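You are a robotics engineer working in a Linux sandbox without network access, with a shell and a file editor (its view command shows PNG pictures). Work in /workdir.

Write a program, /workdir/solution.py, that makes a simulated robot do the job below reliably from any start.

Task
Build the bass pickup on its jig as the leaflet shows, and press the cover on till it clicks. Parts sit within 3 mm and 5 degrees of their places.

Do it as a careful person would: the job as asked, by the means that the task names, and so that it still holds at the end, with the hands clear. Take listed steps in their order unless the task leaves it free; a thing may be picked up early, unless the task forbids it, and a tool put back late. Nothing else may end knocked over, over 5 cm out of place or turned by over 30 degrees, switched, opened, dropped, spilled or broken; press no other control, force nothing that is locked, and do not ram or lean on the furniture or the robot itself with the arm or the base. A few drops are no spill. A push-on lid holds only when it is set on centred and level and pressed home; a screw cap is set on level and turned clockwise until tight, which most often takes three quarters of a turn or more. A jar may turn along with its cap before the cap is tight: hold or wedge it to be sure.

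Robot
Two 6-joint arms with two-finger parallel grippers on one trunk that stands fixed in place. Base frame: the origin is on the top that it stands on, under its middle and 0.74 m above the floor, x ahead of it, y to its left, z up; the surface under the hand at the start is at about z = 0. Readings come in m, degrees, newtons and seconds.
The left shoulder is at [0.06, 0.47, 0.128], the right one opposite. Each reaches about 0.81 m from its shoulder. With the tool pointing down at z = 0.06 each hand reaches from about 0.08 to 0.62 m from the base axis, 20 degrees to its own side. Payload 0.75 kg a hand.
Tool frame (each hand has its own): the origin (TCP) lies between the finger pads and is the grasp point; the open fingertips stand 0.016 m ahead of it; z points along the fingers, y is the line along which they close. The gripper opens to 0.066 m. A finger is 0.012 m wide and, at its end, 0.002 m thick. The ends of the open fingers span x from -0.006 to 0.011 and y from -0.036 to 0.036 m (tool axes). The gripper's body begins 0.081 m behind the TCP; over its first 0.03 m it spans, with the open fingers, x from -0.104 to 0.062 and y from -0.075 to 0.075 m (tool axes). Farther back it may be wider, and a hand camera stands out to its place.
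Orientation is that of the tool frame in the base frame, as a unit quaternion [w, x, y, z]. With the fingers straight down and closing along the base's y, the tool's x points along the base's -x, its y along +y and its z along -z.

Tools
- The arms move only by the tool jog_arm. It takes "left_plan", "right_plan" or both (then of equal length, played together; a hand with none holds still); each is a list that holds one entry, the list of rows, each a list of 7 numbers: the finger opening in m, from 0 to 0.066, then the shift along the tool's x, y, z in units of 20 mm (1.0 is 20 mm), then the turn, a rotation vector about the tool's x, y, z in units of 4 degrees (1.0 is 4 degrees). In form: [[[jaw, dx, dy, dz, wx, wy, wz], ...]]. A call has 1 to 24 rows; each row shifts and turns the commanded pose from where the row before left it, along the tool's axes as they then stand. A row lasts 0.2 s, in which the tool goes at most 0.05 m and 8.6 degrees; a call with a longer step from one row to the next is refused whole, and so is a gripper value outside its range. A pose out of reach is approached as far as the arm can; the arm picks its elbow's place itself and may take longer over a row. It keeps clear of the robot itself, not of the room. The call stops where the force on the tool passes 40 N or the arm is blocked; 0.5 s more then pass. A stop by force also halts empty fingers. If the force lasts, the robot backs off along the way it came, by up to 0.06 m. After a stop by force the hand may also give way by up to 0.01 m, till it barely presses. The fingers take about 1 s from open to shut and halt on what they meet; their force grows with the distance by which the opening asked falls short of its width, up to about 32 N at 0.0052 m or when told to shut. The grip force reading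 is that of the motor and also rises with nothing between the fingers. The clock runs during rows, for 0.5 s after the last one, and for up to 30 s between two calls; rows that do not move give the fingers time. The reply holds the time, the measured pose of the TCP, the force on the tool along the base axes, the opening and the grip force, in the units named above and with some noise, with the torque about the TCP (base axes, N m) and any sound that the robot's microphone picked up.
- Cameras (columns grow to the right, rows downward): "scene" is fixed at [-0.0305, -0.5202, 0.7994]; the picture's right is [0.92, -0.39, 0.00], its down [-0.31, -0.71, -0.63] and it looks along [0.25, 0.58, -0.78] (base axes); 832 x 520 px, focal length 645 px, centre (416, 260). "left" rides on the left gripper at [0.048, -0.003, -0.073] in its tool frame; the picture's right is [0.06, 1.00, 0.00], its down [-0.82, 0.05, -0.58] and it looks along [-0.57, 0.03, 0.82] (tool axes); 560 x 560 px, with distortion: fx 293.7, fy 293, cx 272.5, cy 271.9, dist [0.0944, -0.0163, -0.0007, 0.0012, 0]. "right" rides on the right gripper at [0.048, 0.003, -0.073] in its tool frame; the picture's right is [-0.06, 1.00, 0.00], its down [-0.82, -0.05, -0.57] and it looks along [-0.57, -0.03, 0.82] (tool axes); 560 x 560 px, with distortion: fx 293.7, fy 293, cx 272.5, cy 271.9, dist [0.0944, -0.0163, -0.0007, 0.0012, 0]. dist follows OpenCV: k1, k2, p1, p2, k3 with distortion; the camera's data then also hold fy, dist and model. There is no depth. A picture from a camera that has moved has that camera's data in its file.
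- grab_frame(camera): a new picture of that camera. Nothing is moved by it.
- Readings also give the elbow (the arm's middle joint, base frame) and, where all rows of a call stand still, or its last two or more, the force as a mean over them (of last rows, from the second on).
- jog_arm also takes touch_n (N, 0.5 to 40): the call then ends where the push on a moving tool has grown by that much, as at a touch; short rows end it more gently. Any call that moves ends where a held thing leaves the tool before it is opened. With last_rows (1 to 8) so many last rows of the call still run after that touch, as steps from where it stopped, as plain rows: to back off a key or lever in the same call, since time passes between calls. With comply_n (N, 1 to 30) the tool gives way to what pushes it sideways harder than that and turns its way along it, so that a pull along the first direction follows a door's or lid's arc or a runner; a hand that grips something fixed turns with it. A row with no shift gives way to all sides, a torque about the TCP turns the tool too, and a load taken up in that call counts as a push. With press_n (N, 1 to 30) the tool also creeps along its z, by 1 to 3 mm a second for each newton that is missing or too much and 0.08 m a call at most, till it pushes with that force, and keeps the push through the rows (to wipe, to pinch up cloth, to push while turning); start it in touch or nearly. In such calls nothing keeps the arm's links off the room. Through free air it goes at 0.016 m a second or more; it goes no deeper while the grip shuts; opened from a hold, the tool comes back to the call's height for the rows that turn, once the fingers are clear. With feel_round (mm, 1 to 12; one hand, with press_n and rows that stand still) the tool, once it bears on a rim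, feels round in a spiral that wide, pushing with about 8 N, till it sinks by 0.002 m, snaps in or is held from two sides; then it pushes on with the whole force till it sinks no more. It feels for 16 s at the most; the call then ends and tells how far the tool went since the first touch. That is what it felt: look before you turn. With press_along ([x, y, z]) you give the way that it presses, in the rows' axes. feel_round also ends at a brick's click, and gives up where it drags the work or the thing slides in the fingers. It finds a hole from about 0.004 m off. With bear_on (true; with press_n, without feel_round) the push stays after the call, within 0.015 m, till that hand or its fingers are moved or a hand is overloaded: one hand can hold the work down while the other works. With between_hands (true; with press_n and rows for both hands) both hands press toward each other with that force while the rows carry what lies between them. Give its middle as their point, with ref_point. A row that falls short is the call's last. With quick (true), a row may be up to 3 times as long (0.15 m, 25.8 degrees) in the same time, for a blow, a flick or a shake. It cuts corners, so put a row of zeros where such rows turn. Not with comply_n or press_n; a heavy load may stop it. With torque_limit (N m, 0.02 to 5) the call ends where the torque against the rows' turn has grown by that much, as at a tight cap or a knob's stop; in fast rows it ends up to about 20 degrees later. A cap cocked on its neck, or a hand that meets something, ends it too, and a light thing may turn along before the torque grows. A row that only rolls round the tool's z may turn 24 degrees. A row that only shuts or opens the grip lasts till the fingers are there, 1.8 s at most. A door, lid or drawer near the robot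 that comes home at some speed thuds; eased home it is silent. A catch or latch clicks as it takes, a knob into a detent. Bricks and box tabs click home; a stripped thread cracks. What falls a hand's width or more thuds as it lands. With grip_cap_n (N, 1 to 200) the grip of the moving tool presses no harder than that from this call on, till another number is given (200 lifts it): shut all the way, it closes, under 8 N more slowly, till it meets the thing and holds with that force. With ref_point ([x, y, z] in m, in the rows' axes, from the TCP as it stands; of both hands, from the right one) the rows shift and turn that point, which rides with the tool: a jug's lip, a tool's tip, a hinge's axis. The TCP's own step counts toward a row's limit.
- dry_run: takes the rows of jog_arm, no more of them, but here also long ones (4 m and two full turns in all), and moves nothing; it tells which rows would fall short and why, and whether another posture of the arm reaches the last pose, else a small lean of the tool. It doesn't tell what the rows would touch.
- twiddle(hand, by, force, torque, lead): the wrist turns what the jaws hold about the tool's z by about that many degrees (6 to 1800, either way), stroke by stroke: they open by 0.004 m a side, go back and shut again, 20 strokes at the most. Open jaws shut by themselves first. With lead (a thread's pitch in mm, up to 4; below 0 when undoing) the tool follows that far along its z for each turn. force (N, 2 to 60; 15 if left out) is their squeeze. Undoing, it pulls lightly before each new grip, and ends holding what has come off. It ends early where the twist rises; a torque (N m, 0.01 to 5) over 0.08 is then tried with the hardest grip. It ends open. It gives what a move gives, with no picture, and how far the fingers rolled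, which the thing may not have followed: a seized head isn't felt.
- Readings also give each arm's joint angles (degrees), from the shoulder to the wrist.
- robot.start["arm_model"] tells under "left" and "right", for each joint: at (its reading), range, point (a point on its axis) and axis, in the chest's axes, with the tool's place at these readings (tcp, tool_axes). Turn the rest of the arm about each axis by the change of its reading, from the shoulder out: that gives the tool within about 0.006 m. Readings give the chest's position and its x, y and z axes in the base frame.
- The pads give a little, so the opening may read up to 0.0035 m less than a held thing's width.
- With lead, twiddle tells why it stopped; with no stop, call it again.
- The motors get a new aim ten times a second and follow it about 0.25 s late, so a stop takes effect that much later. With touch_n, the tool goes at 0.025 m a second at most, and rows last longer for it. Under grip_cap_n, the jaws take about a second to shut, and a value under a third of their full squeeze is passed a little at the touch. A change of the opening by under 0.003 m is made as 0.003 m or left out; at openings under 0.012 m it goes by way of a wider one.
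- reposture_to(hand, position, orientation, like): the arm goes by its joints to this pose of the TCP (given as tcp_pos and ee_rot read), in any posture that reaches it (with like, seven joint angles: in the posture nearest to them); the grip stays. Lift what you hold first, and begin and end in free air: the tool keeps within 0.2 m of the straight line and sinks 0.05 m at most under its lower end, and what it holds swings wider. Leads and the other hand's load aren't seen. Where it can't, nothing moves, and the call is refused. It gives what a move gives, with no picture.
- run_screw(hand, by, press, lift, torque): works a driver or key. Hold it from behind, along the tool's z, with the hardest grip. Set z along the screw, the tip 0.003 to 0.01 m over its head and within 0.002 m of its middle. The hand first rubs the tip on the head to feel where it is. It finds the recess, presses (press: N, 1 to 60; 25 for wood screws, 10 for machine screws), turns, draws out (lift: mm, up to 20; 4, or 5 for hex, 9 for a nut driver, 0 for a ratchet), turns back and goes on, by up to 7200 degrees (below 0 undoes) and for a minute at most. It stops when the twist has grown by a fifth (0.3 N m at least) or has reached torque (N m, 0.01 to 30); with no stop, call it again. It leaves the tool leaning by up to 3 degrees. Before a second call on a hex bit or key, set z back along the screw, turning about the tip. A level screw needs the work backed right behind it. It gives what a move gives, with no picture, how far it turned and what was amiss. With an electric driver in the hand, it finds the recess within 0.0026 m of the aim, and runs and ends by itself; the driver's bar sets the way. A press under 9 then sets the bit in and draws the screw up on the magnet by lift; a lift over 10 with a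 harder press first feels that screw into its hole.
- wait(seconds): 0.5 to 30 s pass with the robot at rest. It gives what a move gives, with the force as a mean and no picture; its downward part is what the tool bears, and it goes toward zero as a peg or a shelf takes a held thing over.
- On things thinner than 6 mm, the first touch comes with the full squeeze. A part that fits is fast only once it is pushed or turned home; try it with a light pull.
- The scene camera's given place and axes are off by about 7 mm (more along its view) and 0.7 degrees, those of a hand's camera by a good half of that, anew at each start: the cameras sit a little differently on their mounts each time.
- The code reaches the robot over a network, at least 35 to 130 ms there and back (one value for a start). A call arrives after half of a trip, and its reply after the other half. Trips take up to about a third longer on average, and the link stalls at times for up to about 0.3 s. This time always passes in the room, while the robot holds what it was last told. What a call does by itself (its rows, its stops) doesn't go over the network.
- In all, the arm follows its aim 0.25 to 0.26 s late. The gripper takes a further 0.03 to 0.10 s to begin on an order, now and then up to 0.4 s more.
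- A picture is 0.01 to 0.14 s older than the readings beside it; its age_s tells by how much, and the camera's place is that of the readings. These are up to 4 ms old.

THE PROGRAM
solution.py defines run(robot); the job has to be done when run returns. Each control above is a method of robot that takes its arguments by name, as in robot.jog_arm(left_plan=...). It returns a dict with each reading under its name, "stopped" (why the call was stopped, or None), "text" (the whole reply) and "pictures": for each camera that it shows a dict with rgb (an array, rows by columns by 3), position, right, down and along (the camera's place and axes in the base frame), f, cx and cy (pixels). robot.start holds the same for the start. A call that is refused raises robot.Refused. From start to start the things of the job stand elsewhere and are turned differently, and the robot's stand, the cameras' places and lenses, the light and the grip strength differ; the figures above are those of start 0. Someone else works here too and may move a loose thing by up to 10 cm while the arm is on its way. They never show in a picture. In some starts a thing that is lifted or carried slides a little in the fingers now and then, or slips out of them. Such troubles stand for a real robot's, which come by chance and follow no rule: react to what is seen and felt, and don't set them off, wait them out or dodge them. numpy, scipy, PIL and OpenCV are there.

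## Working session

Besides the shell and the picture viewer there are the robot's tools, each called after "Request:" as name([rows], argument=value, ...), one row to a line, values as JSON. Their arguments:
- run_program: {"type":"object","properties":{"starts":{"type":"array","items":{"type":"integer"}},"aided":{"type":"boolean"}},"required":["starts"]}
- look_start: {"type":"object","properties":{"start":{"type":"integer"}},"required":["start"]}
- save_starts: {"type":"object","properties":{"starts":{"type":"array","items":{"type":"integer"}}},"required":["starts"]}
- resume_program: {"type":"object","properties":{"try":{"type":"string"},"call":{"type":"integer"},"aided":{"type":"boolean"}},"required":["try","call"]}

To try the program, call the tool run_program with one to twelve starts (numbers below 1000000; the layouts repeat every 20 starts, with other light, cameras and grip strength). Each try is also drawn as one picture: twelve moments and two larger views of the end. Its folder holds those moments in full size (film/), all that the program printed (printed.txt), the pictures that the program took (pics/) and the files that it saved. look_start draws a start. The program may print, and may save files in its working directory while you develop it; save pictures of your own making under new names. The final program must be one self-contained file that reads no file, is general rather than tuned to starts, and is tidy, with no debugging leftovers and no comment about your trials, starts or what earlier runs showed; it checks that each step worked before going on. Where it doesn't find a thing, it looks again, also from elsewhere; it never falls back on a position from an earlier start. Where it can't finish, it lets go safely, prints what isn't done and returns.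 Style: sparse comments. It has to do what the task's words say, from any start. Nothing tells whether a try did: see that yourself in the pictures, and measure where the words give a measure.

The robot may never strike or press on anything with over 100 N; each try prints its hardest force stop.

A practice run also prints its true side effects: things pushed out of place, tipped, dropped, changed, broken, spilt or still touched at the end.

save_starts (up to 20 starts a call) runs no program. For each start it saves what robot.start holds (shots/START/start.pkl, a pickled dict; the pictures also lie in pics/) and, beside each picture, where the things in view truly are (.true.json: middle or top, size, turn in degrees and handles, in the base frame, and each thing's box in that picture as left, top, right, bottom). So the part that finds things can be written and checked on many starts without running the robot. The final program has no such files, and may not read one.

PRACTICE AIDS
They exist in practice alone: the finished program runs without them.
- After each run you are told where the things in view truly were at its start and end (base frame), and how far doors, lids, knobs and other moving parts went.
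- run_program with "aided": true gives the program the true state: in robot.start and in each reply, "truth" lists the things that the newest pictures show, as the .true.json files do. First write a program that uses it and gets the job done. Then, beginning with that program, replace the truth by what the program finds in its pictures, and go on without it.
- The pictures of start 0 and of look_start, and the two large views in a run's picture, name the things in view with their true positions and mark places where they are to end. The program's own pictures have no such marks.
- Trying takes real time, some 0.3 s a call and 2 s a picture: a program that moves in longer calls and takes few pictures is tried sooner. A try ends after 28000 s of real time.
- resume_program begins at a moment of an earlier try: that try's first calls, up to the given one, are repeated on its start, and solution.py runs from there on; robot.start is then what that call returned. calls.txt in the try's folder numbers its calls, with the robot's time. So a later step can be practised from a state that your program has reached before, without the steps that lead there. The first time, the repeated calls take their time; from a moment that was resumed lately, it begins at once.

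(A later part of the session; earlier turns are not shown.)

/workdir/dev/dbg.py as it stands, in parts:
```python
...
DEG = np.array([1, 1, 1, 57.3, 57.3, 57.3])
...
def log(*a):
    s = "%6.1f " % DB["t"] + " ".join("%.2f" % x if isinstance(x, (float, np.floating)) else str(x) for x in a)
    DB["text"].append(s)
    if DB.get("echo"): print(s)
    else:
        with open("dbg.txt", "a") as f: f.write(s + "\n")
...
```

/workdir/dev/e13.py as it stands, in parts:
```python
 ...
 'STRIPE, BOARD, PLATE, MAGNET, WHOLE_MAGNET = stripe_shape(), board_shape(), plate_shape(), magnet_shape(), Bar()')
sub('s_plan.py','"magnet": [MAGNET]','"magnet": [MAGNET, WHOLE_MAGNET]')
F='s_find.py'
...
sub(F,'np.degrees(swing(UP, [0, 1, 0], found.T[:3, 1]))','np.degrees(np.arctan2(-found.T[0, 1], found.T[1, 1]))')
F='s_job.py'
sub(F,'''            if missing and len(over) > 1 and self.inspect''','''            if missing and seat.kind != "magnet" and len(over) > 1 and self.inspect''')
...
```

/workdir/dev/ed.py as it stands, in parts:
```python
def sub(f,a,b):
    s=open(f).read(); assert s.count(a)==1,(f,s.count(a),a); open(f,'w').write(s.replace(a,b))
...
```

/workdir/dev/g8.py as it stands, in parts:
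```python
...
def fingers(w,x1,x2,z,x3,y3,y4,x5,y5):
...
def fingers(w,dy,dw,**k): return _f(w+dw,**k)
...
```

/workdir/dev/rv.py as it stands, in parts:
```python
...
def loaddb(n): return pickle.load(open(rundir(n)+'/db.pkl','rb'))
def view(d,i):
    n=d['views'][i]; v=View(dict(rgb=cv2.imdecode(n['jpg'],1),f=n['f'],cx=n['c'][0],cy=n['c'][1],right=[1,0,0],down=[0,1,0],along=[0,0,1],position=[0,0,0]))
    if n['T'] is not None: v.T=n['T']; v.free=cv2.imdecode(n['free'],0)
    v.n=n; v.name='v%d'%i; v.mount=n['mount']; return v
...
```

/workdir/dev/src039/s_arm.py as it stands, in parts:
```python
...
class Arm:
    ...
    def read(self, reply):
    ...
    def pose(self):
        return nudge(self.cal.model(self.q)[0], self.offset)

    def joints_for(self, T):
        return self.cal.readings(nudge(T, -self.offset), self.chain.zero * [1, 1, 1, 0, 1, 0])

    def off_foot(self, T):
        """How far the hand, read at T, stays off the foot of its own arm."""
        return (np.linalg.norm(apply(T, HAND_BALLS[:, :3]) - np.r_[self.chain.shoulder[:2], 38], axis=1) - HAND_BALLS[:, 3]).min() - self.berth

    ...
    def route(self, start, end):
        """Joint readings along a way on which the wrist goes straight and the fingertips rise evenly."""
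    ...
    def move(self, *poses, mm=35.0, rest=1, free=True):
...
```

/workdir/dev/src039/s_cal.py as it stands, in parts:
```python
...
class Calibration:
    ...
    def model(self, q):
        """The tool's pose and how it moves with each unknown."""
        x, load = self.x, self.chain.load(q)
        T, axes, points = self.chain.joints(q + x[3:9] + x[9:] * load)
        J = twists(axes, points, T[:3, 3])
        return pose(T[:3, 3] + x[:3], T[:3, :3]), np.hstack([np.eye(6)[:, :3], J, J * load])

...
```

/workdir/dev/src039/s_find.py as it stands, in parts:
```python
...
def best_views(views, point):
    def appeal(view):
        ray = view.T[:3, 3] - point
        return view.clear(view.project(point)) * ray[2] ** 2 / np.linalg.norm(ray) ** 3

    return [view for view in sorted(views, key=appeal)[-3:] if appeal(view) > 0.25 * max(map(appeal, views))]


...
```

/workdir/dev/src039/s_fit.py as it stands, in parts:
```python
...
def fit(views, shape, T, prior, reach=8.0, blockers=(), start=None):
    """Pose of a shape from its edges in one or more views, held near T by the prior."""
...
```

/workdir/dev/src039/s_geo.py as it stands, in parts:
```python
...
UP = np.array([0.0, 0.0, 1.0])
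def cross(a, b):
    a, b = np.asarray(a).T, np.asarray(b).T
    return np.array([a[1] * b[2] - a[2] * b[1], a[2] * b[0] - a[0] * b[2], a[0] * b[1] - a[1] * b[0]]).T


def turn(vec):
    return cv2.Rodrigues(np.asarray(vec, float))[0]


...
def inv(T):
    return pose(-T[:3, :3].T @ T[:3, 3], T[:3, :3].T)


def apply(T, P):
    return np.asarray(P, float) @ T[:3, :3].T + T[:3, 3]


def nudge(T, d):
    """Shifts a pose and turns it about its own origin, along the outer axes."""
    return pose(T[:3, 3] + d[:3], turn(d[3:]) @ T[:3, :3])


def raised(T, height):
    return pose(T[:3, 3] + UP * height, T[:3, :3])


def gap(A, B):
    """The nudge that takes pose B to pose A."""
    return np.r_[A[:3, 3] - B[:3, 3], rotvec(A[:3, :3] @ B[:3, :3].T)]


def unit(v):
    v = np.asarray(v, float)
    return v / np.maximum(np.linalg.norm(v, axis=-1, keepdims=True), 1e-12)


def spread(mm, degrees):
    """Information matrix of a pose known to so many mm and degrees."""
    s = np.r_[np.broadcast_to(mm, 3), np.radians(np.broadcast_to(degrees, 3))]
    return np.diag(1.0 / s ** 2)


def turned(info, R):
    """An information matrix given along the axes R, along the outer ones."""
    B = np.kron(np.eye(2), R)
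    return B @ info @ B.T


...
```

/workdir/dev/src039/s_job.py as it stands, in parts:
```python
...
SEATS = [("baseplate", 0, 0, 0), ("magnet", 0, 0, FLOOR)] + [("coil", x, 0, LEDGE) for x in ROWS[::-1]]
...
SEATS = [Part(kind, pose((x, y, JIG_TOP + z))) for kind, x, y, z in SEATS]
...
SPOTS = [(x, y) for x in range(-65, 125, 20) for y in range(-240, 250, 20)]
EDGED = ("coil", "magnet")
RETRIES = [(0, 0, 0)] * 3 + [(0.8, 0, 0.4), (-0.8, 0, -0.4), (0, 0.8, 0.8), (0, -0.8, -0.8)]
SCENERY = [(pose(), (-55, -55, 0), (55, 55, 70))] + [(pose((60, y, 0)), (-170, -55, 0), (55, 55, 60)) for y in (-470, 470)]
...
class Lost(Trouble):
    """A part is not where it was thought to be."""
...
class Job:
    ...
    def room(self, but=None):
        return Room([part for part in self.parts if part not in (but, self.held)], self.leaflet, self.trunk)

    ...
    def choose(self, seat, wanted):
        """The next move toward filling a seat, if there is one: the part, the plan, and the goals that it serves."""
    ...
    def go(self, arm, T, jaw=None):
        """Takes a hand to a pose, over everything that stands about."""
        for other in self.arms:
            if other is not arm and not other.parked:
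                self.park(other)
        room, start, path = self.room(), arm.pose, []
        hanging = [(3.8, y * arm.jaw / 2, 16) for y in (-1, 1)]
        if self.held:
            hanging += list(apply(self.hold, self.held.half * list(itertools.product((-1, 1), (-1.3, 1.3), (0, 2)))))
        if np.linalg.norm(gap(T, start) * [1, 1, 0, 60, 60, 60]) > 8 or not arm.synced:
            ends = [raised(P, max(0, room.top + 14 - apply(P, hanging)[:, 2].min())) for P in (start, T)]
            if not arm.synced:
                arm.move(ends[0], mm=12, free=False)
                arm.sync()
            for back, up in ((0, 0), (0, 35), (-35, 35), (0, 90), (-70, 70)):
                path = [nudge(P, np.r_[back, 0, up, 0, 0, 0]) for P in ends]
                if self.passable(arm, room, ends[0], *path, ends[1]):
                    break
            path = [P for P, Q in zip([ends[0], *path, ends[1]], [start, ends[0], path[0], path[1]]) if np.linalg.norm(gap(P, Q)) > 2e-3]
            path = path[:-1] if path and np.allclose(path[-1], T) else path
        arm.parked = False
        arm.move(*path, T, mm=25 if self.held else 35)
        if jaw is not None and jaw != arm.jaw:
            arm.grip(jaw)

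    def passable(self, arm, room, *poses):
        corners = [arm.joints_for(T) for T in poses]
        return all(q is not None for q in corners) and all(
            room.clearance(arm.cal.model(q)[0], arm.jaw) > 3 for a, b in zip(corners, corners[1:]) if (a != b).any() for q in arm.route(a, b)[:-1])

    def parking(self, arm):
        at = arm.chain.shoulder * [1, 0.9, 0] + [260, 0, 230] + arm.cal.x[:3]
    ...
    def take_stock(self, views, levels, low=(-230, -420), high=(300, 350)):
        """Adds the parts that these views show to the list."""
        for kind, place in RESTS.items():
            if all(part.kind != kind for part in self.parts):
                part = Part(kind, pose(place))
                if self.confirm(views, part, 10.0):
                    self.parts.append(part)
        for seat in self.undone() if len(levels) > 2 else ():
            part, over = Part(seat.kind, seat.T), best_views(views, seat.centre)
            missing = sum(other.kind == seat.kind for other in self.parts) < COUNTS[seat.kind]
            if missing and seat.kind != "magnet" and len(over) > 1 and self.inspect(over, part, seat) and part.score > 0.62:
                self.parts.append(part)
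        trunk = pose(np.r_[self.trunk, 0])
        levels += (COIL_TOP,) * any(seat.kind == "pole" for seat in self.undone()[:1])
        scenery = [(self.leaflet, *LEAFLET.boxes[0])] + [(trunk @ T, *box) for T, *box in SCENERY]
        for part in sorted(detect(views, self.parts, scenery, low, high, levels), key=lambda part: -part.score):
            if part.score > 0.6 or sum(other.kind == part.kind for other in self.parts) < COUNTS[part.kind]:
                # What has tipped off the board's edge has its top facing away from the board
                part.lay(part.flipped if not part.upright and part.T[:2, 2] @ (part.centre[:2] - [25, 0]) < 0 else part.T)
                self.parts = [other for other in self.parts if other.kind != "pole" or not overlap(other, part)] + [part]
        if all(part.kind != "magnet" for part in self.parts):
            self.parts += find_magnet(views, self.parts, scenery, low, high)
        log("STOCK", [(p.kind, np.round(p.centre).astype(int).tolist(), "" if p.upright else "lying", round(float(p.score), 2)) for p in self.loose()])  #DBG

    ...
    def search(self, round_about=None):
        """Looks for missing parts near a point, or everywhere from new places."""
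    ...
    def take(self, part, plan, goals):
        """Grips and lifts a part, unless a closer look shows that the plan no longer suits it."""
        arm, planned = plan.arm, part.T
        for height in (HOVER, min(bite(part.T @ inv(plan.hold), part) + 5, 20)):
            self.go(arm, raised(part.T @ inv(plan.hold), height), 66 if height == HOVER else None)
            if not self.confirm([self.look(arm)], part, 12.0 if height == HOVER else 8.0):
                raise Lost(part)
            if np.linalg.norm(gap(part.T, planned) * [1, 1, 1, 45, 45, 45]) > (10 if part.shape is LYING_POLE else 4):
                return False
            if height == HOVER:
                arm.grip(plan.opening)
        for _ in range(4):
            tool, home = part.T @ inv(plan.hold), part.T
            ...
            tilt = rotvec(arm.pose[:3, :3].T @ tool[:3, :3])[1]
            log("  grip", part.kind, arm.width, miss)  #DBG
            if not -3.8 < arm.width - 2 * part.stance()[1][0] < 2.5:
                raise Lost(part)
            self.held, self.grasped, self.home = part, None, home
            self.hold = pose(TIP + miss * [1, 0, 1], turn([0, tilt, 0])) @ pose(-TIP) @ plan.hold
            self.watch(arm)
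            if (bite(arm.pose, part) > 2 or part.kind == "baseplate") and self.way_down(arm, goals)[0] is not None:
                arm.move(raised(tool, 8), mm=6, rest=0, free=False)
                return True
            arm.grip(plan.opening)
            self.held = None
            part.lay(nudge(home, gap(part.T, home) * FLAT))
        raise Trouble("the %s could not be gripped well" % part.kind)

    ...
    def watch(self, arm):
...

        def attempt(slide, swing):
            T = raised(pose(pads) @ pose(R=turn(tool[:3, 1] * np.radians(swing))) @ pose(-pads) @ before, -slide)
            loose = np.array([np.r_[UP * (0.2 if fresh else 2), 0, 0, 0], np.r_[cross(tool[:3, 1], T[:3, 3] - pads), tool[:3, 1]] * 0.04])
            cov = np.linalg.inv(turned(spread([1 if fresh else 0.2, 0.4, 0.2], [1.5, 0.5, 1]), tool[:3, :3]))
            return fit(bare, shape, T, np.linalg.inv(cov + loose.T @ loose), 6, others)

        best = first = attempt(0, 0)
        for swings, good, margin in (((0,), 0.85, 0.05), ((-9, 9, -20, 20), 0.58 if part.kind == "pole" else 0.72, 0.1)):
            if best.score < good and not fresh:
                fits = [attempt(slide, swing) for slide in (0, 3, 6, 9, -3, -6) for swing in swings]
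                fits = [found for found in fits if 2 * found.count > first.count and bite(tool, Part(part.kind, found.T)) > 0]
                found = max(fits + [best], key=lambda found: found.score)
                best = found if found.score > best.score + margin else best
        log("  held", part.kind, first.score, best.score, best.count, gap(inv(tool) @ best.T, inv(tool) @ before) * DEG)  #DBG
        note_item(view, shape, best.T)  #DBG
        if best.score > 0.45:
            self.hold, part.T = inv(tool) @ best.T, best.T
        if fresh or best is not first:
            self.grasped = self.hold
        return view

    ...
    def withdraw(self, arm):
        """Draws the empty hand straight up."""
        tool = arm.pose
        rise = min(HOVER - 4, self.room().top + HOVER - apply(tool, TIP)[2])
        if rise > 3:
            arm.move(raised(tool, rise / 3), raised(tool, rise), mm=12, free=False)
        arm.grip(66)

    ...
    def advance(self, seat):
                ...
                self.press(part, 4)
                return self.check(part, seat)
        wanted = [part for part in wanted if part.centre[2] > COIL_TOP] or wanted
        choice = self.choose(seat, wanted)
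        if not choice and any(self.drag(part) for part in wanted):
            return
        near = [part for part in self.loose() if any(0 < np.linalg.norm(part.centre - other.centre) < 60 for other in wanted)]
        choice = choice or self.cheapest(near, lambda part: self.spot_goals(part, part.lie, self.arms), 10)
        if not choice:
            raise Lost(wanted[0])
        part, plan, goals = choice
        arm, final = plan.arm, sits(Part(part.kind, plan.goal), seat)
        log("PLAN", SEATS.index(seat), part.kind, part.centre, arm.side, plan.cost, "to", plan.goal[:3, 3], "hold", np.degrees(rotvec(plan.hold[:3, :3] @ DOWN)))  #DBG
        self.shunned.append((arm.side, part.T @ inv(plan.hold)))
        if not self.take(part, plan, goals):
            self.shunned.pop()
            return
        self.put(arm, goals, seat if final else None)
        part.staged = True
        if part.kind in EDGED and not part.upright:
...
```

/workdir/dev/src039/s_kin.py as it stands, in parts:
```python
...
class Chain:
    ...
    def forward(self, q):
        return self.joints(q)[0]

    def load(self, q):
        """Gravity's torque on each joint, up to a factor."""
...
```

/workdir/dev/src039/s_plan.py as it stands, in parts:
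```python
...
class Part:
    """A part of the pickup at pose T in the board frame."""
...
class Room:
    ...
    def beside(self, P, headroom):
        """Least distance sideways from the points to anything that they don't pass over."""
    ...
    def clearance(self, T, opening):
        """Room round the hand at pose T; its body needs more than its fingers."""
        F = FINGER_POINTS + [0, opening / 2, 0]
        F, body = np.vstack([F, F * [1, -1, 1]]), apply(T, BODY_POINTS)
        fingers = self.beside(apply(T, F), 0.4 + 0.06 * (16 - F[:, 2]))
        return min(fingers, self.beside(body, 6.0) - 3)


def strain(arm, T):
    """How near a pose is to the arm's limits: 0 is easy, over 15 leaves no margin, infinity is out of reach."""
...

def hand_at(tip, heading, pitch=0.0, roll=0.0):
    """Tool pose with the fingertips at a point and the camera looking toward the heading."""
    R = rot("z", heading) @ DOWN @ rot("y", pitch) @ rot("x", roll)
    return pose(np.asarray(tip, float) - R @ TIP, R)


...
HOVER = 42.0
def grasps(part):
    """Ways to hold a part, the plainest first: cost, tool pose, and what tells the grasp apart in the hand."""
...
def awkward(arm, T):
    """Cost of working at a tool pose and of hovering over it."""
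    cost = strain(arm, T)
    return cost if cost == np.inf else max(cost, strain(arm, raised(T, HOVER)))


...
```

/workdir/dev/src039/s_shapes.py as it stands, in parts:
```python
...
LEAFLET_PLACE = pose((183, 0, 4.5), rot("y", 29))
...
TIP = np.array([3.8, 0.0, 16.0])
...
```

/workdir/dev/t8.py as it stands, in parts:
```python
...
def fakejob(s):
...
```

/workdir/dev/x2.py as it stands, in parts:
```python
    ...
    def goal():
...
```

View /workdir/dev/a.png

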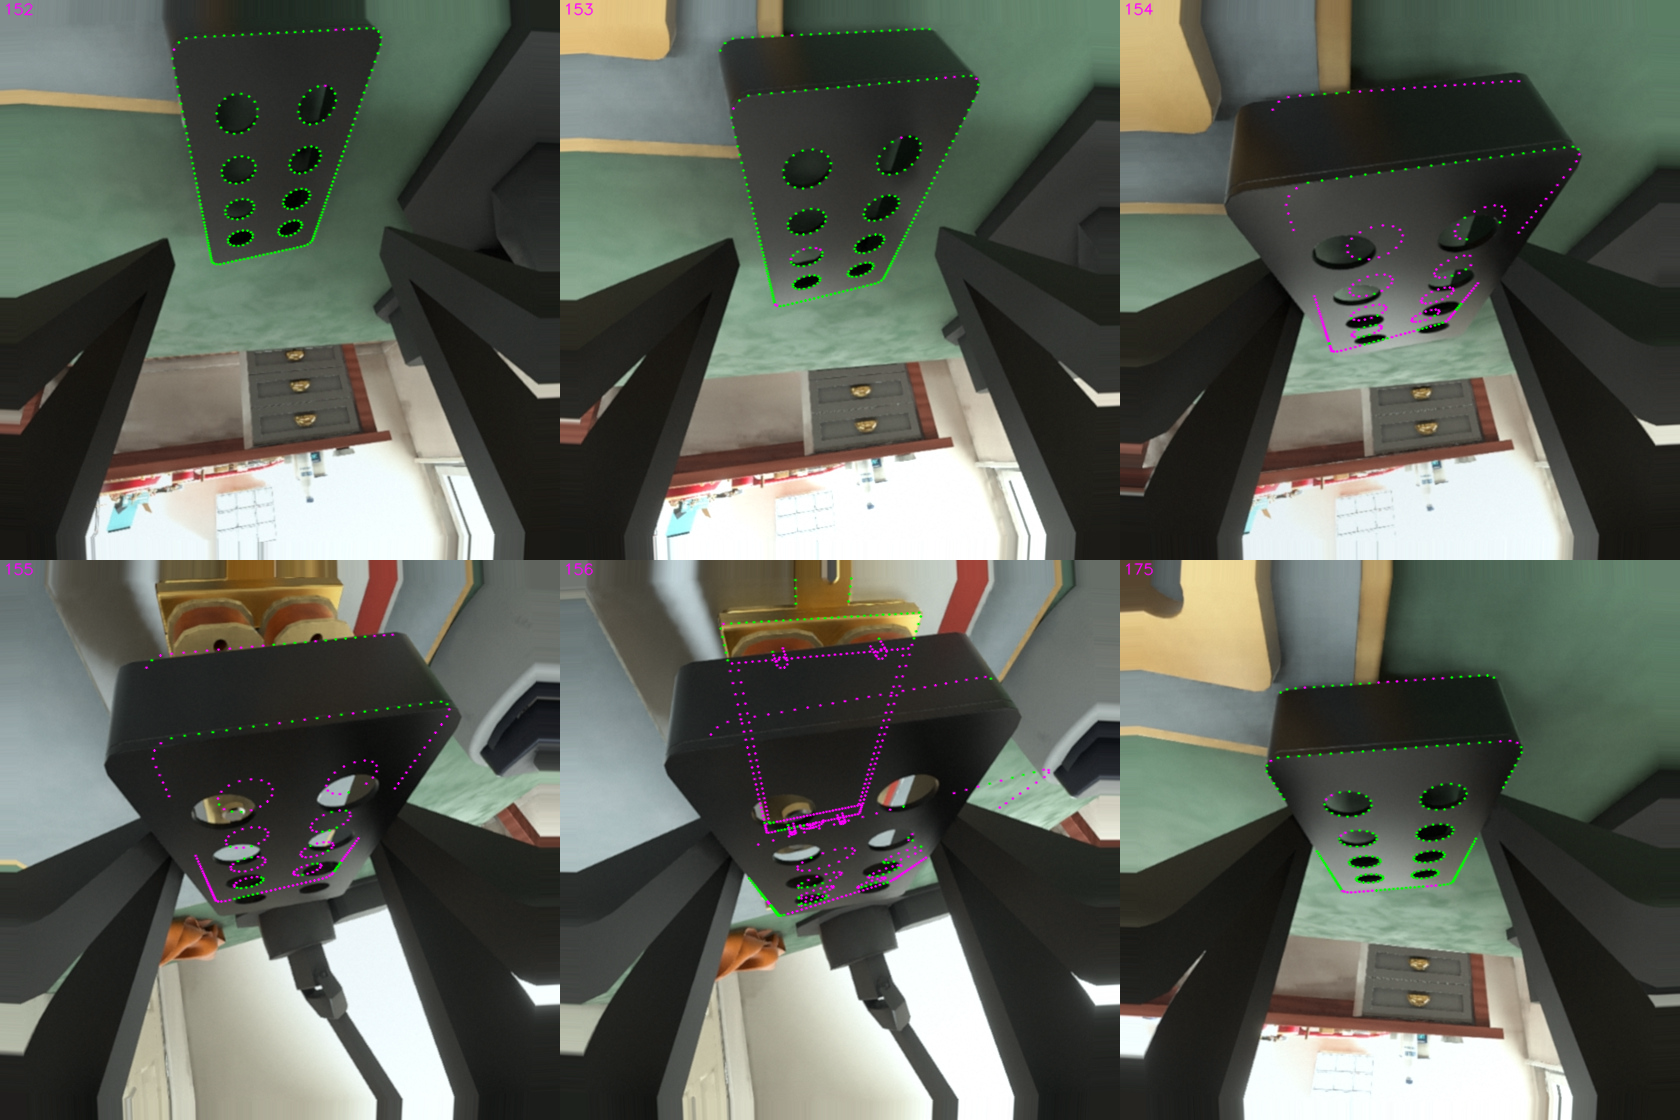

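```bash
cd /workdir/dev; cat > t38.py <<'E'
from rv import *
from s_job import *
import time
d=loaddb(sys.argv[1]); i=int(sys.argv[2]); v=view(d,i); tool=v.T@inv(v.mount); name,T0=v.n['items'][0]; shape=getattr(SH,name)
pads=apply(tool,TIP-3*UP); res=[]
t=time.time()
for dx in (0,-6,6,-12,12):
  for dz in (0,-5,5):
    for sw in (0,-10,10):
        T=pose(pads+tool[:3,0]*dx+tool[:3,2]*dz)@pose(R=turn(tool[:3,1]*np.radians(sw)))@pose(-pads)@T0
        f=fit(v,shape,T,turned(spread([4,0.6,4],[3,6,2]),tool[:3,:3]),12)
        res.append((f.score,dx,dz,sw,f.count,np.round(gap(inv(tool)@f.T,inv(tool)@T0)*DEG,1)))
print(time.time()-t)
for r in sorted(res,key=lambda r:-r[0])[:14]: print(r)
E
python t38.py 39_173 154; python t38.py 39_173 155; sed -n '/^def fit/,/^def /p' s_fit.py; grep -n "def measure" -A28 s_find.py
```

```text
0.65869140625
(np.float64(0.7238173076722415), 0, -5, 0, 258, array([ 0.2,  0.9, -5. , -9.3, -0.8, -2.9]))
(np.float64(0.33082533100234446), -6, 0, 10, 253, array([-6.6, -1. , -0.4, -1.8,  9.4,  2.5]))
(np.float64(0.3160640330581551), -12, 0, 0, 254, array([-10.9,   0.4,  -1.1,  -3.5,   2.6,  -0.3]))
(np.float64(0.3023174224724951), -12, 5, 10, 214, array([-8.5, -0.6, -0.6,  0.9, 10.2,  1.1]))
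(np.float64(0.28383425179404737), -6, -5, 10, 190, array([-5.2,  0.4, -3.3,  0.6, 10.6,  1.8]))
(np.float64(0.2789227631910374), -12, -5, 0, 261, array([-10.9,   0.6,  -4.7,   0.6,   0.7,   0.6]))
(np.float64(0.26653136112476244), -12, 0, 10, 259, array([-9.2,  0.7, -1.9, -0.7,  8.5,  0.8]))
(np.float64(0.2648390707496409), 6, -5, 10, 252, array([ 6.1, -1.2, -6.7,  2.6,  9.9, -0.1]))
(np.float64(0.2621606563676291), -6, -5, -10, 264, array([-5. , -0.4, -7.2,  1.8, -9.5, -0.9]))
(np.float64(0.25532206632479965), 0, 0, 0, 264, array([ 1.5, -0.1, -2.5, -1.2,  1. , -0.1]))
(np.float64(0.24907083197727992), -6, 5, -10, 277, array([-4.7, -1. ,  2.9,  4.4, -5.8, -1.1]))
(np.float64(0.2458813183036589), 0, 0, 10, 249, array([ 2.6, -2.1, -3.6,  1.2, 10.2,  1.3]))
(np.float64(0.24554218169177322), 0, -5, 10, 249, array([ 0.7,  0.7, -6.3,  0.3,  9. ,  0.2]))
(np.float64(0.23889455367809645), 0, 5, 0, 269, array([ 1.5, -0.7,  2.1,  0.8,  1.2, -0.2]))
0.726752758026123
(np.float64(0.796911706218037), 0, -5, 0, 257, array([-0.6,  0.6, -7.6, -6.1, -1.6, -1.8]))
(np.float64(0.7768754139216302), -6, 0, -10, 257, array([-0.7,  0.6, -7.4, -6.1, -1.7, -1.7]))
(np.float64(0.4465841831654325), -12, -5, 0, 254, array([-14.9,   0.5,  -1.3,  -4.5,   0. ,  -0.6]))
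(np.float64(0.3719271039474328), -6, -5, 10, 255, array([-7.1, -1.1, -3.3,  2.4,  8.8,  3.2]))
(np.float64(0.36651211585048316), -12, 0, 0, 256, array([-13.1,  -0.9,  -0.4,  -3.2,   1.3,  -0.5]))
(np.float64(0.35085759901568137), -12, 0, 10, 257, array([-8.8, -0.4, -3.7,  2.8,  7.9,  1.9]))
(np.float64(0.3342710224829024), -12, 5, 10, 250, array([-10.2,   1.1,   5.2,  -7.2,  10.3,   0. ]))
(np.float64(0.2932019053930382), -6, -5, 0, 259, array([-7.1,  0.3, -4.6, -4.5, -0.4, -3.1]))
(np.float64(0.27774010266106486), -12, 5, -10, 266, array([-9.2,  0.5,  2.3, -2.4, -5.3,  0.5]))
(np.float64(0.2682413376751972), 0, -5, 10, 250, array([ 1.2, -2.1, -6.1,  3.4,  9.4,  2.5]))
(np.float64(0.25471301765428367), 0, 5, 0, 271, array([ 0.3,  0.2,  3.9, -2. ,  1.7, -0.7]))
(np.float64(0.24907499346667844), 6, 0, 10, 265, array([ 8.1,  2.3,  0.5, -6. , 10.6,  1. ]))
(np.float64(0.2481592373229603), 0, -5, -10, 271, array([-2. ,  1. ,  0.1, -3.1, -9.2,  0. ]))
(np.float64(0.24715543482199218), -12, 0, -10, 263, array([-10.9,   0.7,  -2.1,  -1.3,  -6.4,   0.4]))
def fit(views, shape, T, prior, reach=8.0, blockers=(), start=None):
    """Pose of a shape from its edges in one or more views, held near T by the prior."""
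    views = views if isinstance(views, list) else [views]
    now = T if start is None else start
    while True:
        found = [e for e in (Edges(v, shape, now, reach, blockers) for v in views) if e.count]
        if not found:
            return Fit(T, np.zeros((6, 6)), 0.0, 0)
        d, pull = np.zeros(6), gap(T, now)
        for sigma in np.geomspace(max(reach * 0.6, 1.0), max(reach * 0.22, 0.6), 7):
            info, b = np.zeros((6, 6)), np.zeros(6)
            for e in found:
                w, offset = e.match(d, sigma)
                Jw = e.J * (w / (2.0 * sigma ** 2))[:, None]
                info += Jw.T @ e.J
                b += Jw.T @ offset
            d = np.linalg.solve(info + prior, b + prior @ pull)
        now = nudge(now, d)
        if reach <= 2.5:
            break
        reach = max(reach * 0.55, 2.5)
    found = [e for e in (Edges(v, shape, now, 3.0, blockers) for v in views) if e.count]
    count = sum(e.count for e in found)
    return Fit(now, info, sum(e.agreement().sum() for e in found) / max(count, 1), count)
141:def measure(views, part, others, reach=6.0):
142-    """Fits a part's pose: resting level where it is thought to be, or else tipped."""
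143-    def attempt(prior, start=None):
144-        return fit(views, part.shape, part.T, prior, reach, others, start)
145-
146-    views = best_views(views, part.centre)
147-    level = np.abs(part.T[2, :3]).max() > 0.999 or part.kind == "magnet"
148-    best = attempt(spread([4, 4, 0.25], [0.25, 0.25, 8]) if level else spread([4, 4, 1.5], [2, 2, 8]))
149-    if part.kind not in ("pole", "magnet") and best.score < 0.8:
150-        for tip in ((0, 0), (12, 0), (-12, 0), (0, 12), (0, -12)):
151-            R = turn(np.radians([*tip, 0]))
152-            found = attempt(spread(6, 9), pose(part.centre + R @ (part.T[:3, 3] - part.centre), R @ part.T[:3, :3]))
153-            best = found if found.score > best.score + (0.1 if level else 0.02) else best
154-    for view in views:  #DBG
155-        note_item(view, part.shape, best.T)  #DBG
156-    return best
157-
158-
159-def dark_bar(views, part):
160-    """From 0 to 1, how much the magnet's place looks like an even dark grey bar on a lighter ground."""
161-    (F, (hx, _, hz)), marks = part.stance(), []
162-    top = [(x * hx, y, 2 * hz) for x in (-0.45, 0.45) for y in np.linspace(-31, 31, 10)]
163-    sides = [[(x, y, hz) for y in np.linspace(-28, 28, 7)] for x in (-11, 11)] + [[(x, y, hz) for x in (-2, 0, 2)] for y in (-41, 41)]
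164-    for view in views:
165-        spots = [view.project(apply(F, P)) for P in [top] + sides]
166-        if view.clear(spots[0]).mean() > 0.5 and sum(view.clear(uv).any() for uv in spots) > 3:
167-            inner, *outer = [view.sample(view.img, uv[view.clear(uv)][None])[0] for uv in spots if view.clear(uv).any()]
168-            low, high = np.percentile(inner.max(1), (5, 95)) + 1
169-            contrast = np.mean(sorted(np.median(side.max(1)) for side in outer)[1:]) / high
```

```bash
cd /workdir/dev; cat > t39.py <<'E'
from rv import *
from s_job import *
import re,collections
H=collections.defaultdict(list)
for r in sorted(glob.glob('/workdir/runs/0[23][0689]_start*')):
    if int(r.split('/')[-1][:3])<28 or int(r.split('/')[-1][:3])==38: continue
    try: L=open(r+'/dbg.txt').read().split('\n')
    except: continue
    d=None; last=None
    for l in L:
        m=re.search(r'look \w+ v(\d+)',l)
        if m: last=int(m.group(1))
        m=re.search(r'held (\w+) ([\d.]+) ([\d.]+) (\d+)',l)
        if m:
            k,s=m.group(1),float(m.group(3)); H[k].append(s)
            if s<0.6 and k!='pole':
                d=d or pickle.load(open(r+'/db.pkl','rb'))
                v=view(d,last); tool=v.T@inv(v.mount); name,T0=v.n['items'][0]; shape=getattr(SH,name); pads=apply(tool,TIP-3*UP); res=[]
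                for dx,dz,roll,sw in itertools.product((0,-6,6),(0,-5,5),(0,-8,8),(0,)):
                    T=pose(pads+tool[:3,:3]@[dx,0,dz])@pose(R=turn(tool[:3,:3]@np.radians([roll,sw,0])))@pose(-pads)@T0
                    f=fit(v,shape,T,turned(spread([4,0.6,4],[4,6,2]),tool[:3,:3]),12)
                    res.append((round(f.score,2),f.count,np.round(gap(inv(tool)@f.T,inv(tool)@T0)*DEG,1)))
                res.sort(key=lambda r:-r[0])
                print(r[-12:],last,k,s,m.group(4),*res[0],[float(x[0]) for x in res[1:4]])
for k,v in H.items(): print(k,len(v),np.round(np.percentile(v,[0,1,5,25,50]),2))
E
python t39.py
```

```text
039_start173 154 cover 0.24 265 0.76 257 [ 0.3  0.9 -5.1 -9.5 -0.7 -2.9] [0.75, 0.74, 0.29]
039_start173 155 cover 0.26 268 0.8 257 [-0.6  0.6 -7.6 -6.1 -1.6 -1.8] [0.8, 0.36, 0.32]
039_start173 156 cover 0.32 253 0.39 252 [-8.4 -0.8  5.8 -6.1 -3.5  1. ] [0.37, 0.35, 0.34]
039_start173 157 cover 0.27 264 0.81 248 [  0.8   0.5  -6.5 -10.6   0.7  -2.4] [0.36, 0.35, 0.33]
039_start173 158 cover 0.28 263 0.81 248 [  0.8   1.   -6.3 -10.    0.9  -2.7] [0.38, 0.34, 0.33]
039_start173 159 cover 0.28 264 0.68 248 [  0.6   0.6  -6.2 -11.6   0.1  -0.7] [0.37, 0.37, 0.32]
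039_start173 160 cover 0.28 263 0.83 248 [  0.4   0.4  -6.2 -11.6   0.4  -1. ] [0.3, 0.3, 0.3]
039_start173 161 cover 0.26 265 0.77 248 [  0.5   0.7  -6.6 -11.    0.3  -2.3] [0.39, 0.33, 0.32]
039_start173 162 cover 0.24 264 0.79 248 [  0.6   0.6  -6.7 -11.3   0.4  -2.2] [0.37, 0.36, 0.3]
039_start173 163 cover 0.35 251 0.38 235 [-5.3 -0.9  3.9 -1.1  0.2  1.5] [0.37, 0.36, 0.36]
039_start173 164 cover 0.26 261 0.8 248 [  0.2   0.5  -6.1 -12.5  -0.1  -0.9] [0.35, 0.32, 0.32]
039_start173 165 cover 0.26 263 0.82 248 [  0.1   0.5  -6.3 -13.   -0.3  -0.9] [0.34, 0.32, 0.31]
039_start173 166 cover 0.27 265 0.81 250 [  0.2   0.8  -6.3 -12.5  -0.1  -0.8] [0.37, 0.31, 0.31]
039_start173 167 cover 0.24 265 0.67 249 [  0.7   1.   -6.7 -13.   -0.3  -1.9] [0.37, 0.32, 0.31]
039_start173 168 cover 0.26 264 0.84 250 [  0.1   0.8  -6.4 -13.8  -0.5  -0.8] [0.34, 0.32, 0.31]
039_start173 169 cover 0.24 264 0.79 250 [  0.6   0.6  -6.6 -11.7  -0.1  -2.1] [0.33, 0.3, 0.29]
039_start173 170 cover 0.22 263 0.78 250 [  0.5   0.9  -6.3 -12.2  -0.4  -2. ] [0.34, 0.31, 0.28]
039_start173 171 cover 0.22 263 0.47 250 [  0.4   2.   -6.4 -12.8   0.1  -1.1] [0.36, 0.32, 0.3]
baseplate 185 [0.66 0.68 0.71 0.74 0.77]
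magnet 185 [0.72 0.76 0.78 0.84 0.88]
coil 394 [0.78 0.85 0.88 0.91 0.94]
pole 1709 [0.29 0.51 0.56 0.63 0.68]
cover 213 [0.22 0.24 0.27 0.81 0.85]
```

```bash
cd /workdir/dev; cat ed.py; cat > e1.py <<'E'
from ed import sub
# wide search for a lost hold
sub('s_job.py','''        def attempt(slide, swing):
            T = raised(pose(pads) @ pose(R=turn(tool[:3, 1] * np.radians(swing))) @ pose(-pads) @ before, -slide)
            loose''','''        def slipped(slide, swing, roll=0):
            return raised(pose(pads) @ pose(R=turn(tool[:3, :2] @ np.radians([roll, swing]))) @ pose(-pads) @ before, -slide)

        def attempt(slide, swing):
            T = slipped(slide, swing)
            loose''')
sub('s_job.py','''                best = found if found.score > best.score + margin else best
        log("  held"''','''                best = found if found.score > best.score + margin else best
        if best.score < 0.55 and part.kind != "pole":
            # Pads that close at a slant can square the part up and draw it in
            prior = turned(spread([4, 0.6, 4], [4, 6, 2]), tool[:3, :3])
            starts = itertools.product((0, 4, -4, -8), (0, -10, 10), (0, -6, 6, -12, 12))
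            found = max((fit(view, shape, slipped(*start), prior, 12, others) for start in starts), key=lambda found: found.score)
            best = found if found.score > 0.62 else best
        log("  held"''')
# ways
sub('s_job.py','''itertools.product((-1, 1), (-1.3, 1.3), (0, 2)))))''','''itertools.product((-1, 1), np.linspace(-1.3, 1.3, 7), (0, 2)))))''')
sub('s_job.py','''            for back, up in ((0, 0), (0, 35), (-35, 35), (0, 90), (-70, 70)):
                path = [nudge(P, np.r_[back, 0, up, 0, 0, 0]) for P in ends]
                if self.passable(arm, room, ends[0], *path, ends[1]):
                    break
''','''            path, most = ends, leeway(arm, room, hanging, ends)
            for back, up in DETOURS:
                detour = [nudge(P, np.r_[back, 0, up, 0, 0, 0]) for P in ends]
                if most < 12 and max(strain(arm, P) for P in detour) < 15:
                    spare = leeway(arm, room, hanging, [ends[0], *detour, ends[1]])
                    path, most = (detour, spare) if spare > most + 2 else (path, most)
''')
sub('s_job.py','''    def passable(self, arm, room, *poses):
        corners = [arm.joints_for(T) for T in poses]
        return all(q is not None for q in corners) and all(
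            room.clearance(arm.cal.model(q)[0], arm.jaw) > 3 for a, b in zip(corners, corners[1:]) if (a != b).any() for q in arm.route(a, b)[:-1])

''','')
sub('s_job.py','''EDGED = ("coil", "magnet")
''','''DETOURS = [(0, 35), (-35, 0), (-35, 35), (35, 0), (0, 90), (-70, 70)]
EDGED = ("coil", "magnet")
''')
sub('s_plan.py','''def hand_at(tip''','''def leeway(arm, room, hanging, poses):
    """The least room that the hand, and the points that hang from it, have on the way through these poses."""
    corners, least = [arm.joints_for(T) for T in poses], 99.0
    if any(q is None for q in corners):
        return -np.inf
    for q in [q for a, b in zip(corners, corners[1:]) for q in arm.route(a, b)][:-1]:
        T = arm.cal.model(q)[0]
        least = min(least, room.clearance(T, arm.jaw), room.beside(apply(T, hanging), 5.0), arm.off_foot(arm.chain.forward(q)) + 5)
    return least


def backed(arm, T, height):
    """A pose so much over T; near the arm's own foot it also lies farther out, along the gap between the fingers."""
    out, along = (T[:3, 3] - arm.chain.shoulder - arm.cal.x[:3]) * [1, 1, 0], unit(cross(T[:3, 1], UP))
    shift = along * (along @ unit(out)) * 0.8 * min(height, 15) * (np.linalg.norm(out) < 150)
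    return nudge(T, np.r_[shift + UP * height, 0, 0, 0])


def hand_at(tip''')
sub('s_plan.py','max(cost, strain(arm, raised(T, HOVER)))','max(cost, strain(arm, backed(arm, T, HOVER)))')
sub('s_job.py','self.go(arm, raised(part.T @ inv(plan.hold), height), 66','self.go(arm, backed(arm, part.T @ inv(plan.hold), height), 66')
sub('s_job.py','arm.move(raised(tool, 8), mm=6, rest=0, free=False)','arm.move(backed(arm, tool, 15), mm=6, rest=0, free=False)')
sub('s_job.py','arm.move(raised(tool, rise / 3), raised(tool, rise), mm=12, free=False)','arm.move(backed(arm, tool, rise / 3), backed(arm, tool, rise), mm=12, free=False)')
sub('s_job.py','''        if not choice:
            raise Lost(wanted[0])''','''        if not choice:
            for arm in self.arms:
                arm.berth = 0.0
            raise Lost(wanted[0])''')
sub('s_job.py','''            part, over = Part(seat.kind, seat.T), best_views(views, seat.centre)
''','''            part, over = Part(seat.kind, seat.T), best_views([view for view in views if unit(view.T[:3, 3] - seat.centre)[2] > 0.8], seat.centre)
''')
E
python e1.py; grep -n "def best_views" -A12 s_find.py; cat > t37.py <<'E'
from t8 import *
import rv
d=rv.loaddb('39_164'); job,j=fakejob(4); arm=job.arms[0]
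v=d['views'][65]; q0=v['q']; tool=v['T']@inv(v['mount']); hold=inv(tool)@v['items'][0][1]
v2=d['views'][66]; T2=v2['T']@inv(v2['mount'])
job.leaflet=nudge(LEAFLET_PLACE,np.r_[-1,-7,0,0,0,np.radians(-1)])
job.parts=[Part(s.kind,s.T) for s in SEATS[:3]]; room=job.room(); arm.jaw=0
coil=Part('coil',tool@hold); hanging=apply(hold,coil.half*list(itertools.product((-1,1),np.linspace(-1.3,1.3,7),(0,2))))
ends=[raised(P,max(0,room.top+14-apply(P,hanging)[:,2].min())) for P in (tool,T2)]
t=time.time();print(leeway(arm,room,hanging,ends),time.time()-t)
for back,up in DETOURS:
    det=[nudge(P,np.r_[back,0,up,0,0,0]) for P in ends]
    print(back,up,[strain(arm,P) for P in det],leeway(arm,room,hanging,[ends[0],*det,ends[1]]))
E
python t37.py
```

```text
def sub(f,a,b):
    s=open(f).read(); assert s.count(a)==1,(f,s.count(a),a); open(f,'w').write(s.replace(a,b))
def cut(f,a,b,new):
    s=open(f).read(); i=s.index(a); j=s.index(b,i+1) if b else len(s); open(f,'w').write(s[:i]+new+s[j:])
133:def best_views(views, point):
134-    def appeal(view):
135-        ray = view.T[:3, 3] - point
136-        return view.clear(view.project(point)) * ray[2] ** 2 / np.linalg.norm(ray) ** 3
137-
138-    return [view for view in sorted(views, key=appeal)[-3:] if appeal(view) > 0.25 * max(map(appeal, views))]
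139-
140-
141-def measure(views, part, others, reach=6.0):
142-    """Fits a part's pose: resting level where it is thought to be, or else tipped."""
143-    def attempt(prior, start=None):
144-        return fit(views, part.shape, part.T, prior, reach, others, start)
145-
-25.33083269134272 0.03300070762634277
0 35 [0.0, 0.0] -5.732576718960729
-35 0 [0.0, 0.0] 5.154466868307452
-35 35 [0.0, 0.0] 24.769939103083203
35 0 [0.0, 0.0] -55.82380719873717
0 90 [0.0, 0.0] 21.05022062864103
-70 70 [0.0, 0.0] 60.584143744498746
```

```bash
cd /workdir/dev; python - <<'E'
from ed import sub
sub('s_job.py','''            path = [P for P, Q in zip(''','''            if most < 12 or path is not ends: log("  way", most, gap(path[0], ends[0])[:3], leeway(arm, room, hanging, ends))  #DBG
            path = [P for P, Q in zip(''')
E
(python t8.py 4 5 6 > o1.txt &  python t8.py 9 13 7 10 > o2.txt; wait); cat o1.txt o2.txt
```

```text
== 4 [251.   5.] 13
  coil   [232 263]    l cost 5.8 key [270. -28.  -8.   0.   6.] open 34 -> [-12   0  38] stop 0.0 5.4s
  coil  _[162  87]    l cost 1.5 key [90. -7. -4.  0.  6.] open 24 -> [ 80 103  24] stop 0.0 0.9s
== 5 [201. -45.] 13
  cover  [ -32 -299]  r cost 4.9 key [270.  21.   0. -11.   9.] open 63 -> [ 0  0 33] stop 0.0 1.5s
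== 6 [251. -95.] 12
  coil   [103 215]    l cost 2.6 key [270.  -14.    0.    0.    3.2] open 34 -> [12  0 38] stop 4.3 0.6s
  pole  _[ 151 -251]  r cost 1.1 key [90. -9.  0.  4.  8.] open 22 -> [  50 -149   18] stop 0.0 5.1s
  pole  _[  55 -140]  r cost 4.8 key [90. 18.  0.  4.  8.] open 22 -> [ 76 -22  14] stop 0.0 5.2s
== 9 [151. -45.] 13
  basep  [-45 205]    l cost 4.9 key [270.  -14.    8.    0.    2.8] open 57 -> [ 0  0 31] stop 4.2 7.5s
  magne  [ 31 205]    l cost 0.1 key [270.    0.    0.    0.    3.6] open 23 -> [75  0 13] stop 0.0 7.4s
  magne  [75  0]      r cost 3.0 key [ 90.  -21.    0.    0.    2.8] open 23 -> [ 0  0 33] stop 0.0 1.6s
  coil   [131  -3]    r cost 0.2 key [270.   0.   0.   0.   6.] open 34 -> [  95 -120   13] stop 0.0 7.1s
  coil   [  95 -120]  r cost 2.7 key [270.  -7.  -8.   0.   6.] open 34 -> [-12   0  38] stop 0.0 0.9s
  coil   [ 60 116]    r cost 2.9 key [90.   0.  -4.   0.   3.2] open 34 -> [12  0 38] stop 3.8 1.0s
  pole   [-106 -199]  r cost 3.0 key [-27.   0.   0.   9.] open 22 -> [-12 -28  33] stop 8.8 0.9s
  pole   [-146 -150]  r cost 4.7 key [-36.   0.   0.   9.] open 22 -> [-12 -10  33] stop 8.8 2.1s
  pole   [-136 -192]  r cost 4.3 key [-36.   0.   0.   9.] open 22 -> [-12  10  33] stop 8.8 1.4s
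  pole  _[-100 -130]  r cost 5.3 key [270.  -26.    0.   -4.    6.7] open 22 -> [ 75 -50  18] stop 0.0 4.3s
  pole  _[ 75 -60]    r cost 4.6 key [270.  26.   0.   0.   8.] open 22 -> [ 74 -19  33] stop 0.0 8.9s
  cover  [  81 -294]  r cost 2.7 key [270.  -7.  -4.   0.   9.] open 63 -> [ 0  0 33] stop 0.0 0.7s
== 13 [151.   5.] 12
  basep  [-45 205]    l cost 3.2 key [270.  -21.    4.    0.    5.2] open 57 -> [ 0  0 31] stop 3.2 0.7s
  magne  [ 31 205]    l cost 3.1 key [270.  -21.    4.    0.    3.6] open 23 -> [ 0  0 33] stop 1.2 1.6s
  coil   [130  -6]    l cost 3.7 key [ 90. -14.   8.   0.   6.] open 34 -> [-12   0  38] stop 0.0 2.4s
  coil   [134 245]    l cost 3.1 key [90.  -7.   4.   0.   3.2] open 34 -> [12  0 38] stop 3.8 0.6s
  pole   [ -77 -118]  r cost 2.8 key [-27.   0.   0.   9.] open 22 -> [-12 -28  33] stop 8.8 1.0s
  pole   [-70 -63]    r cost 3.0 key [-27.   0.   0.   9.] open 22 -> [-12 -10  33] stop 8.8 0.7s
  pole   [ -78 -182]  r cost 2.7 key [-18.   0.   0.   9.] open 22 -> [-12  10  33] stop 7.5 0.3s
== 7 [251.   5.] 13
  pole  _[ 150 -217]  r cost 2.7 key [ 90. -18.   0.   4.   8.] open 22 -> [ 105 -240   18] stop 0.0 6.8s
  pole  _[ 115 -240]  r cost 5.2 key [ 90.  -33.    0.    0.    6.7] open 22 -> [  74 -219   33] stop 0.1 6.7s
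== 10 [251.   5.] 13
  coil   [  85 -139]  r cost 0.5 key [90.  0.  0.  0.  6.] open 34 -> [-12   0  38] stop 0.0 6.3s
   FAIL cannot unpack non-iterable NoneType object [array([153.  , 154.  ,   6.15])] 25.7s
```

```bash
cd /workdir/dev; grep -E "STOCK|TROUBLE|PLAN|STOP" ../runs/039_start166/dbg.txt | cut -c1-420 | sed -n '1p;10,24p'
```

```text
  43.4 STOCK [('baseplate', [-45, 205, 24], '', 0.83), ('magnet', [31, 205, 23], '', 0.59), ('coil', [128, 106, 20], '', 0.95), ('coil', [104, 215, 19], '', 0.93), ('pole', [-99, -195, 10], '', 0.82), ('cover', [101, -177, 23], '', 0.82), ('pole', [-10, -104, 23], '', 0.82), ('pole', [-55, -113, 23], '', 0.8), ('pole', [-134, -177, 10], '', 0.78), ('pole', [-108, -154, 10], '', 0.77), ('pole', [-77, -154, 23], '', 0.
 307.5 PLAN 8 pole [ -98.8  -195.17   10.03] right 1.06 to [-11.53 -28.5   32.9 ] hold [ 0.  0. -0.]
 336.4 PLAN 9 pole [-133.72 -177.26   10.1 ] right 0.29 to [-11.53  -9.5   32.9 ] hold [ 0.  0. 45.]
 368.0 PLAN 10 pole [-110.58 -283.23    9.97] right 6.41 to [-11.53   9.5   32.9 ] hold [-14.13 -34.11  43.48]
 373.7 STOP right None ["row 16 (row 16: the arm would meet the robot's body; short by 0.013 m and 1.0 degrees)"]
 373.7 TROUBLE the right arm was stopped
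 376.6 PLAN 10 pole [ 150.96 -252.33    4.98] right 0.89 to [  50.   -148.66   17.75] hold [-75.86  75.86 -64.79]
 390.8 TROUBLE the pole is not where it should be
 406.0 STOCK [('cover', [101, -177, 23], '', 0.82), ('pole', [-111, -283, 10], '', 0.71), ('pole', [151, -250, 5], 'lying', 0.75)]
 406.0 PLAN 10 pole [ 150.97 -250.33    4.86] right 1.89 to [  50.   -148.66   17.75] hold [-75.86  75.86 -64.79]
 442.8 PLAN 10 pole [  53.88 -140.94   17.96] right 4.77 to [ 76.29 -22.24  14.09] hold [-55.85  55.85 -76.87]
 482.7 PLAN 10 pole [ 75.1  -20.86  23.06] right 0.27 to [-11.53   9.5   32.9 ] hold [ 0.  0. 30.]
 517.2 PLAN 11 pole [-110.58 -283.23    9.97] right 22.17 to [-11.53  28.5   32.9 ] hold [-18.83 -32.61  57.94]
 527.5 STOP right None ["row 1 (row 1: the arm would meet the robot's body; short by 0.004 m and 0.0 degrees)"]
 527.5 TROUBLE the right arm was stopped
 531.2 PLAN 11 pole [-110.9  -283.22    9.95] right 26.02 to [-11.53  28.5   32.9 ] hold [ -57.99   15.54 -140.  ]
```

```bash
cd /workdir/dev; cat > t40.py <<'E'
from t8 import *
job,j=fakejob(6); job.parts=[Part(s.kind,s.T) for s in SEATS[:11]]
arm=job.arms[1]
for xy in ((-110.6,-283.2),(-115,-290),(-120,-285),(-100,-300),(-90,-330),(-140,-270),(-125,-275)):
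    p=Part('pole',pose((*xy,0))); job.parts=job.parts[:11]+[p]
    r=np.linalg.norm((p.centre-arm.chain.shoulder-arm.cal.x[:3])[:2]); t=time.time()
    c=job.choose(SEATS[11],[p])
    if not c: print(xy,round(r),'none'); continue
    part,plan,goals=c; T=part.T@inv(plan.hold); key=np.array(next(k for c,G,k in grasps(part) if np.allclose(G,T,atol=1e-4)))
    offs=[round(arm.off_foot(arm.chain.forward(arm.joints_for(backed(arm,T,h)))),1) for h in (0,5,10,15,25,42,60)]
    print(xy,round(r),plan.arm.side,round(plan.cost,1),key,np.round(plan.goal[:3,3]),offs,np.round(backed(arm,T,42)[:3,3]-T[:3,3]),'%.1fs'%(time.time()-t))
E
python t40.py
```

```text
(-110.6, -283.2) 122 right 4.7 [27.  0.  0.  9.] [-12.  28.  33.] [np.float64(6.1), np.float64(10.1), np.float64(14.3), np.float64(18.6), np.float64(19.9), np.float64(23.6), np.float64(29.5)] [ 8.  8. 42.] 0.8s
(-115, -290) 114 right 23.0 [36.  0.  0.  6.] [-12.  28.  33.] [np.float64(1.8), np.float64(5.9), np.float64(10.2), np.float64(14.6), np.float64(16.1), np.float64(20.1), np.float64(26.5)] [ 8.  8. 42.] 2.1s
(-120, -285) 115 right 22.3 [36.  0.  0.  9.] [-12.  28.  33.] [np.float64(1.4), np.float64(5.3), np.float64(9.5), np.float64(13.8), np.float64(15.0), np.float64(18.7), np.float64(24.7)] [ 6. 10. 42.] 2.6s
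(-100, -300) 118 right 6.7 [36.  0.  0.  9.] [-12.  28.  33.] [np.float64(5.3), np.float64(9.2), np.float64(13.4), np.float64(17.7), np.float64(18.9), np.float64(22.5), np.float64(28.4)] [ 8.  8. 42.] 1.5s
(-90, -330) 110 none
(-140, -270) 117 right 20.5 [27.  0.  0.  9.] [-12.  28.  33.] [np.float64(0.7), np.float64(4.8), np.float64(8.9), np.float64(13.3), np.float64(14.6), np.float64(18.5), np.float64(24.6)] [ 6. 10. 42.] 2.1s
(-125, -275) 120 right 6.4 [36.  0.  0.  9.] [-12.  28.  33.] [np.float64(7.6), np.float64(11.6), np.float64(15.7), np.float64(20.1), np.float64(21.3), np.float64(24.8), np.float64(30.6)] [ 6. 10. 42.] 1.4s
```

```bash
cd /workdir/dev; ./mk
```

```text
2062 ../solution.py
```

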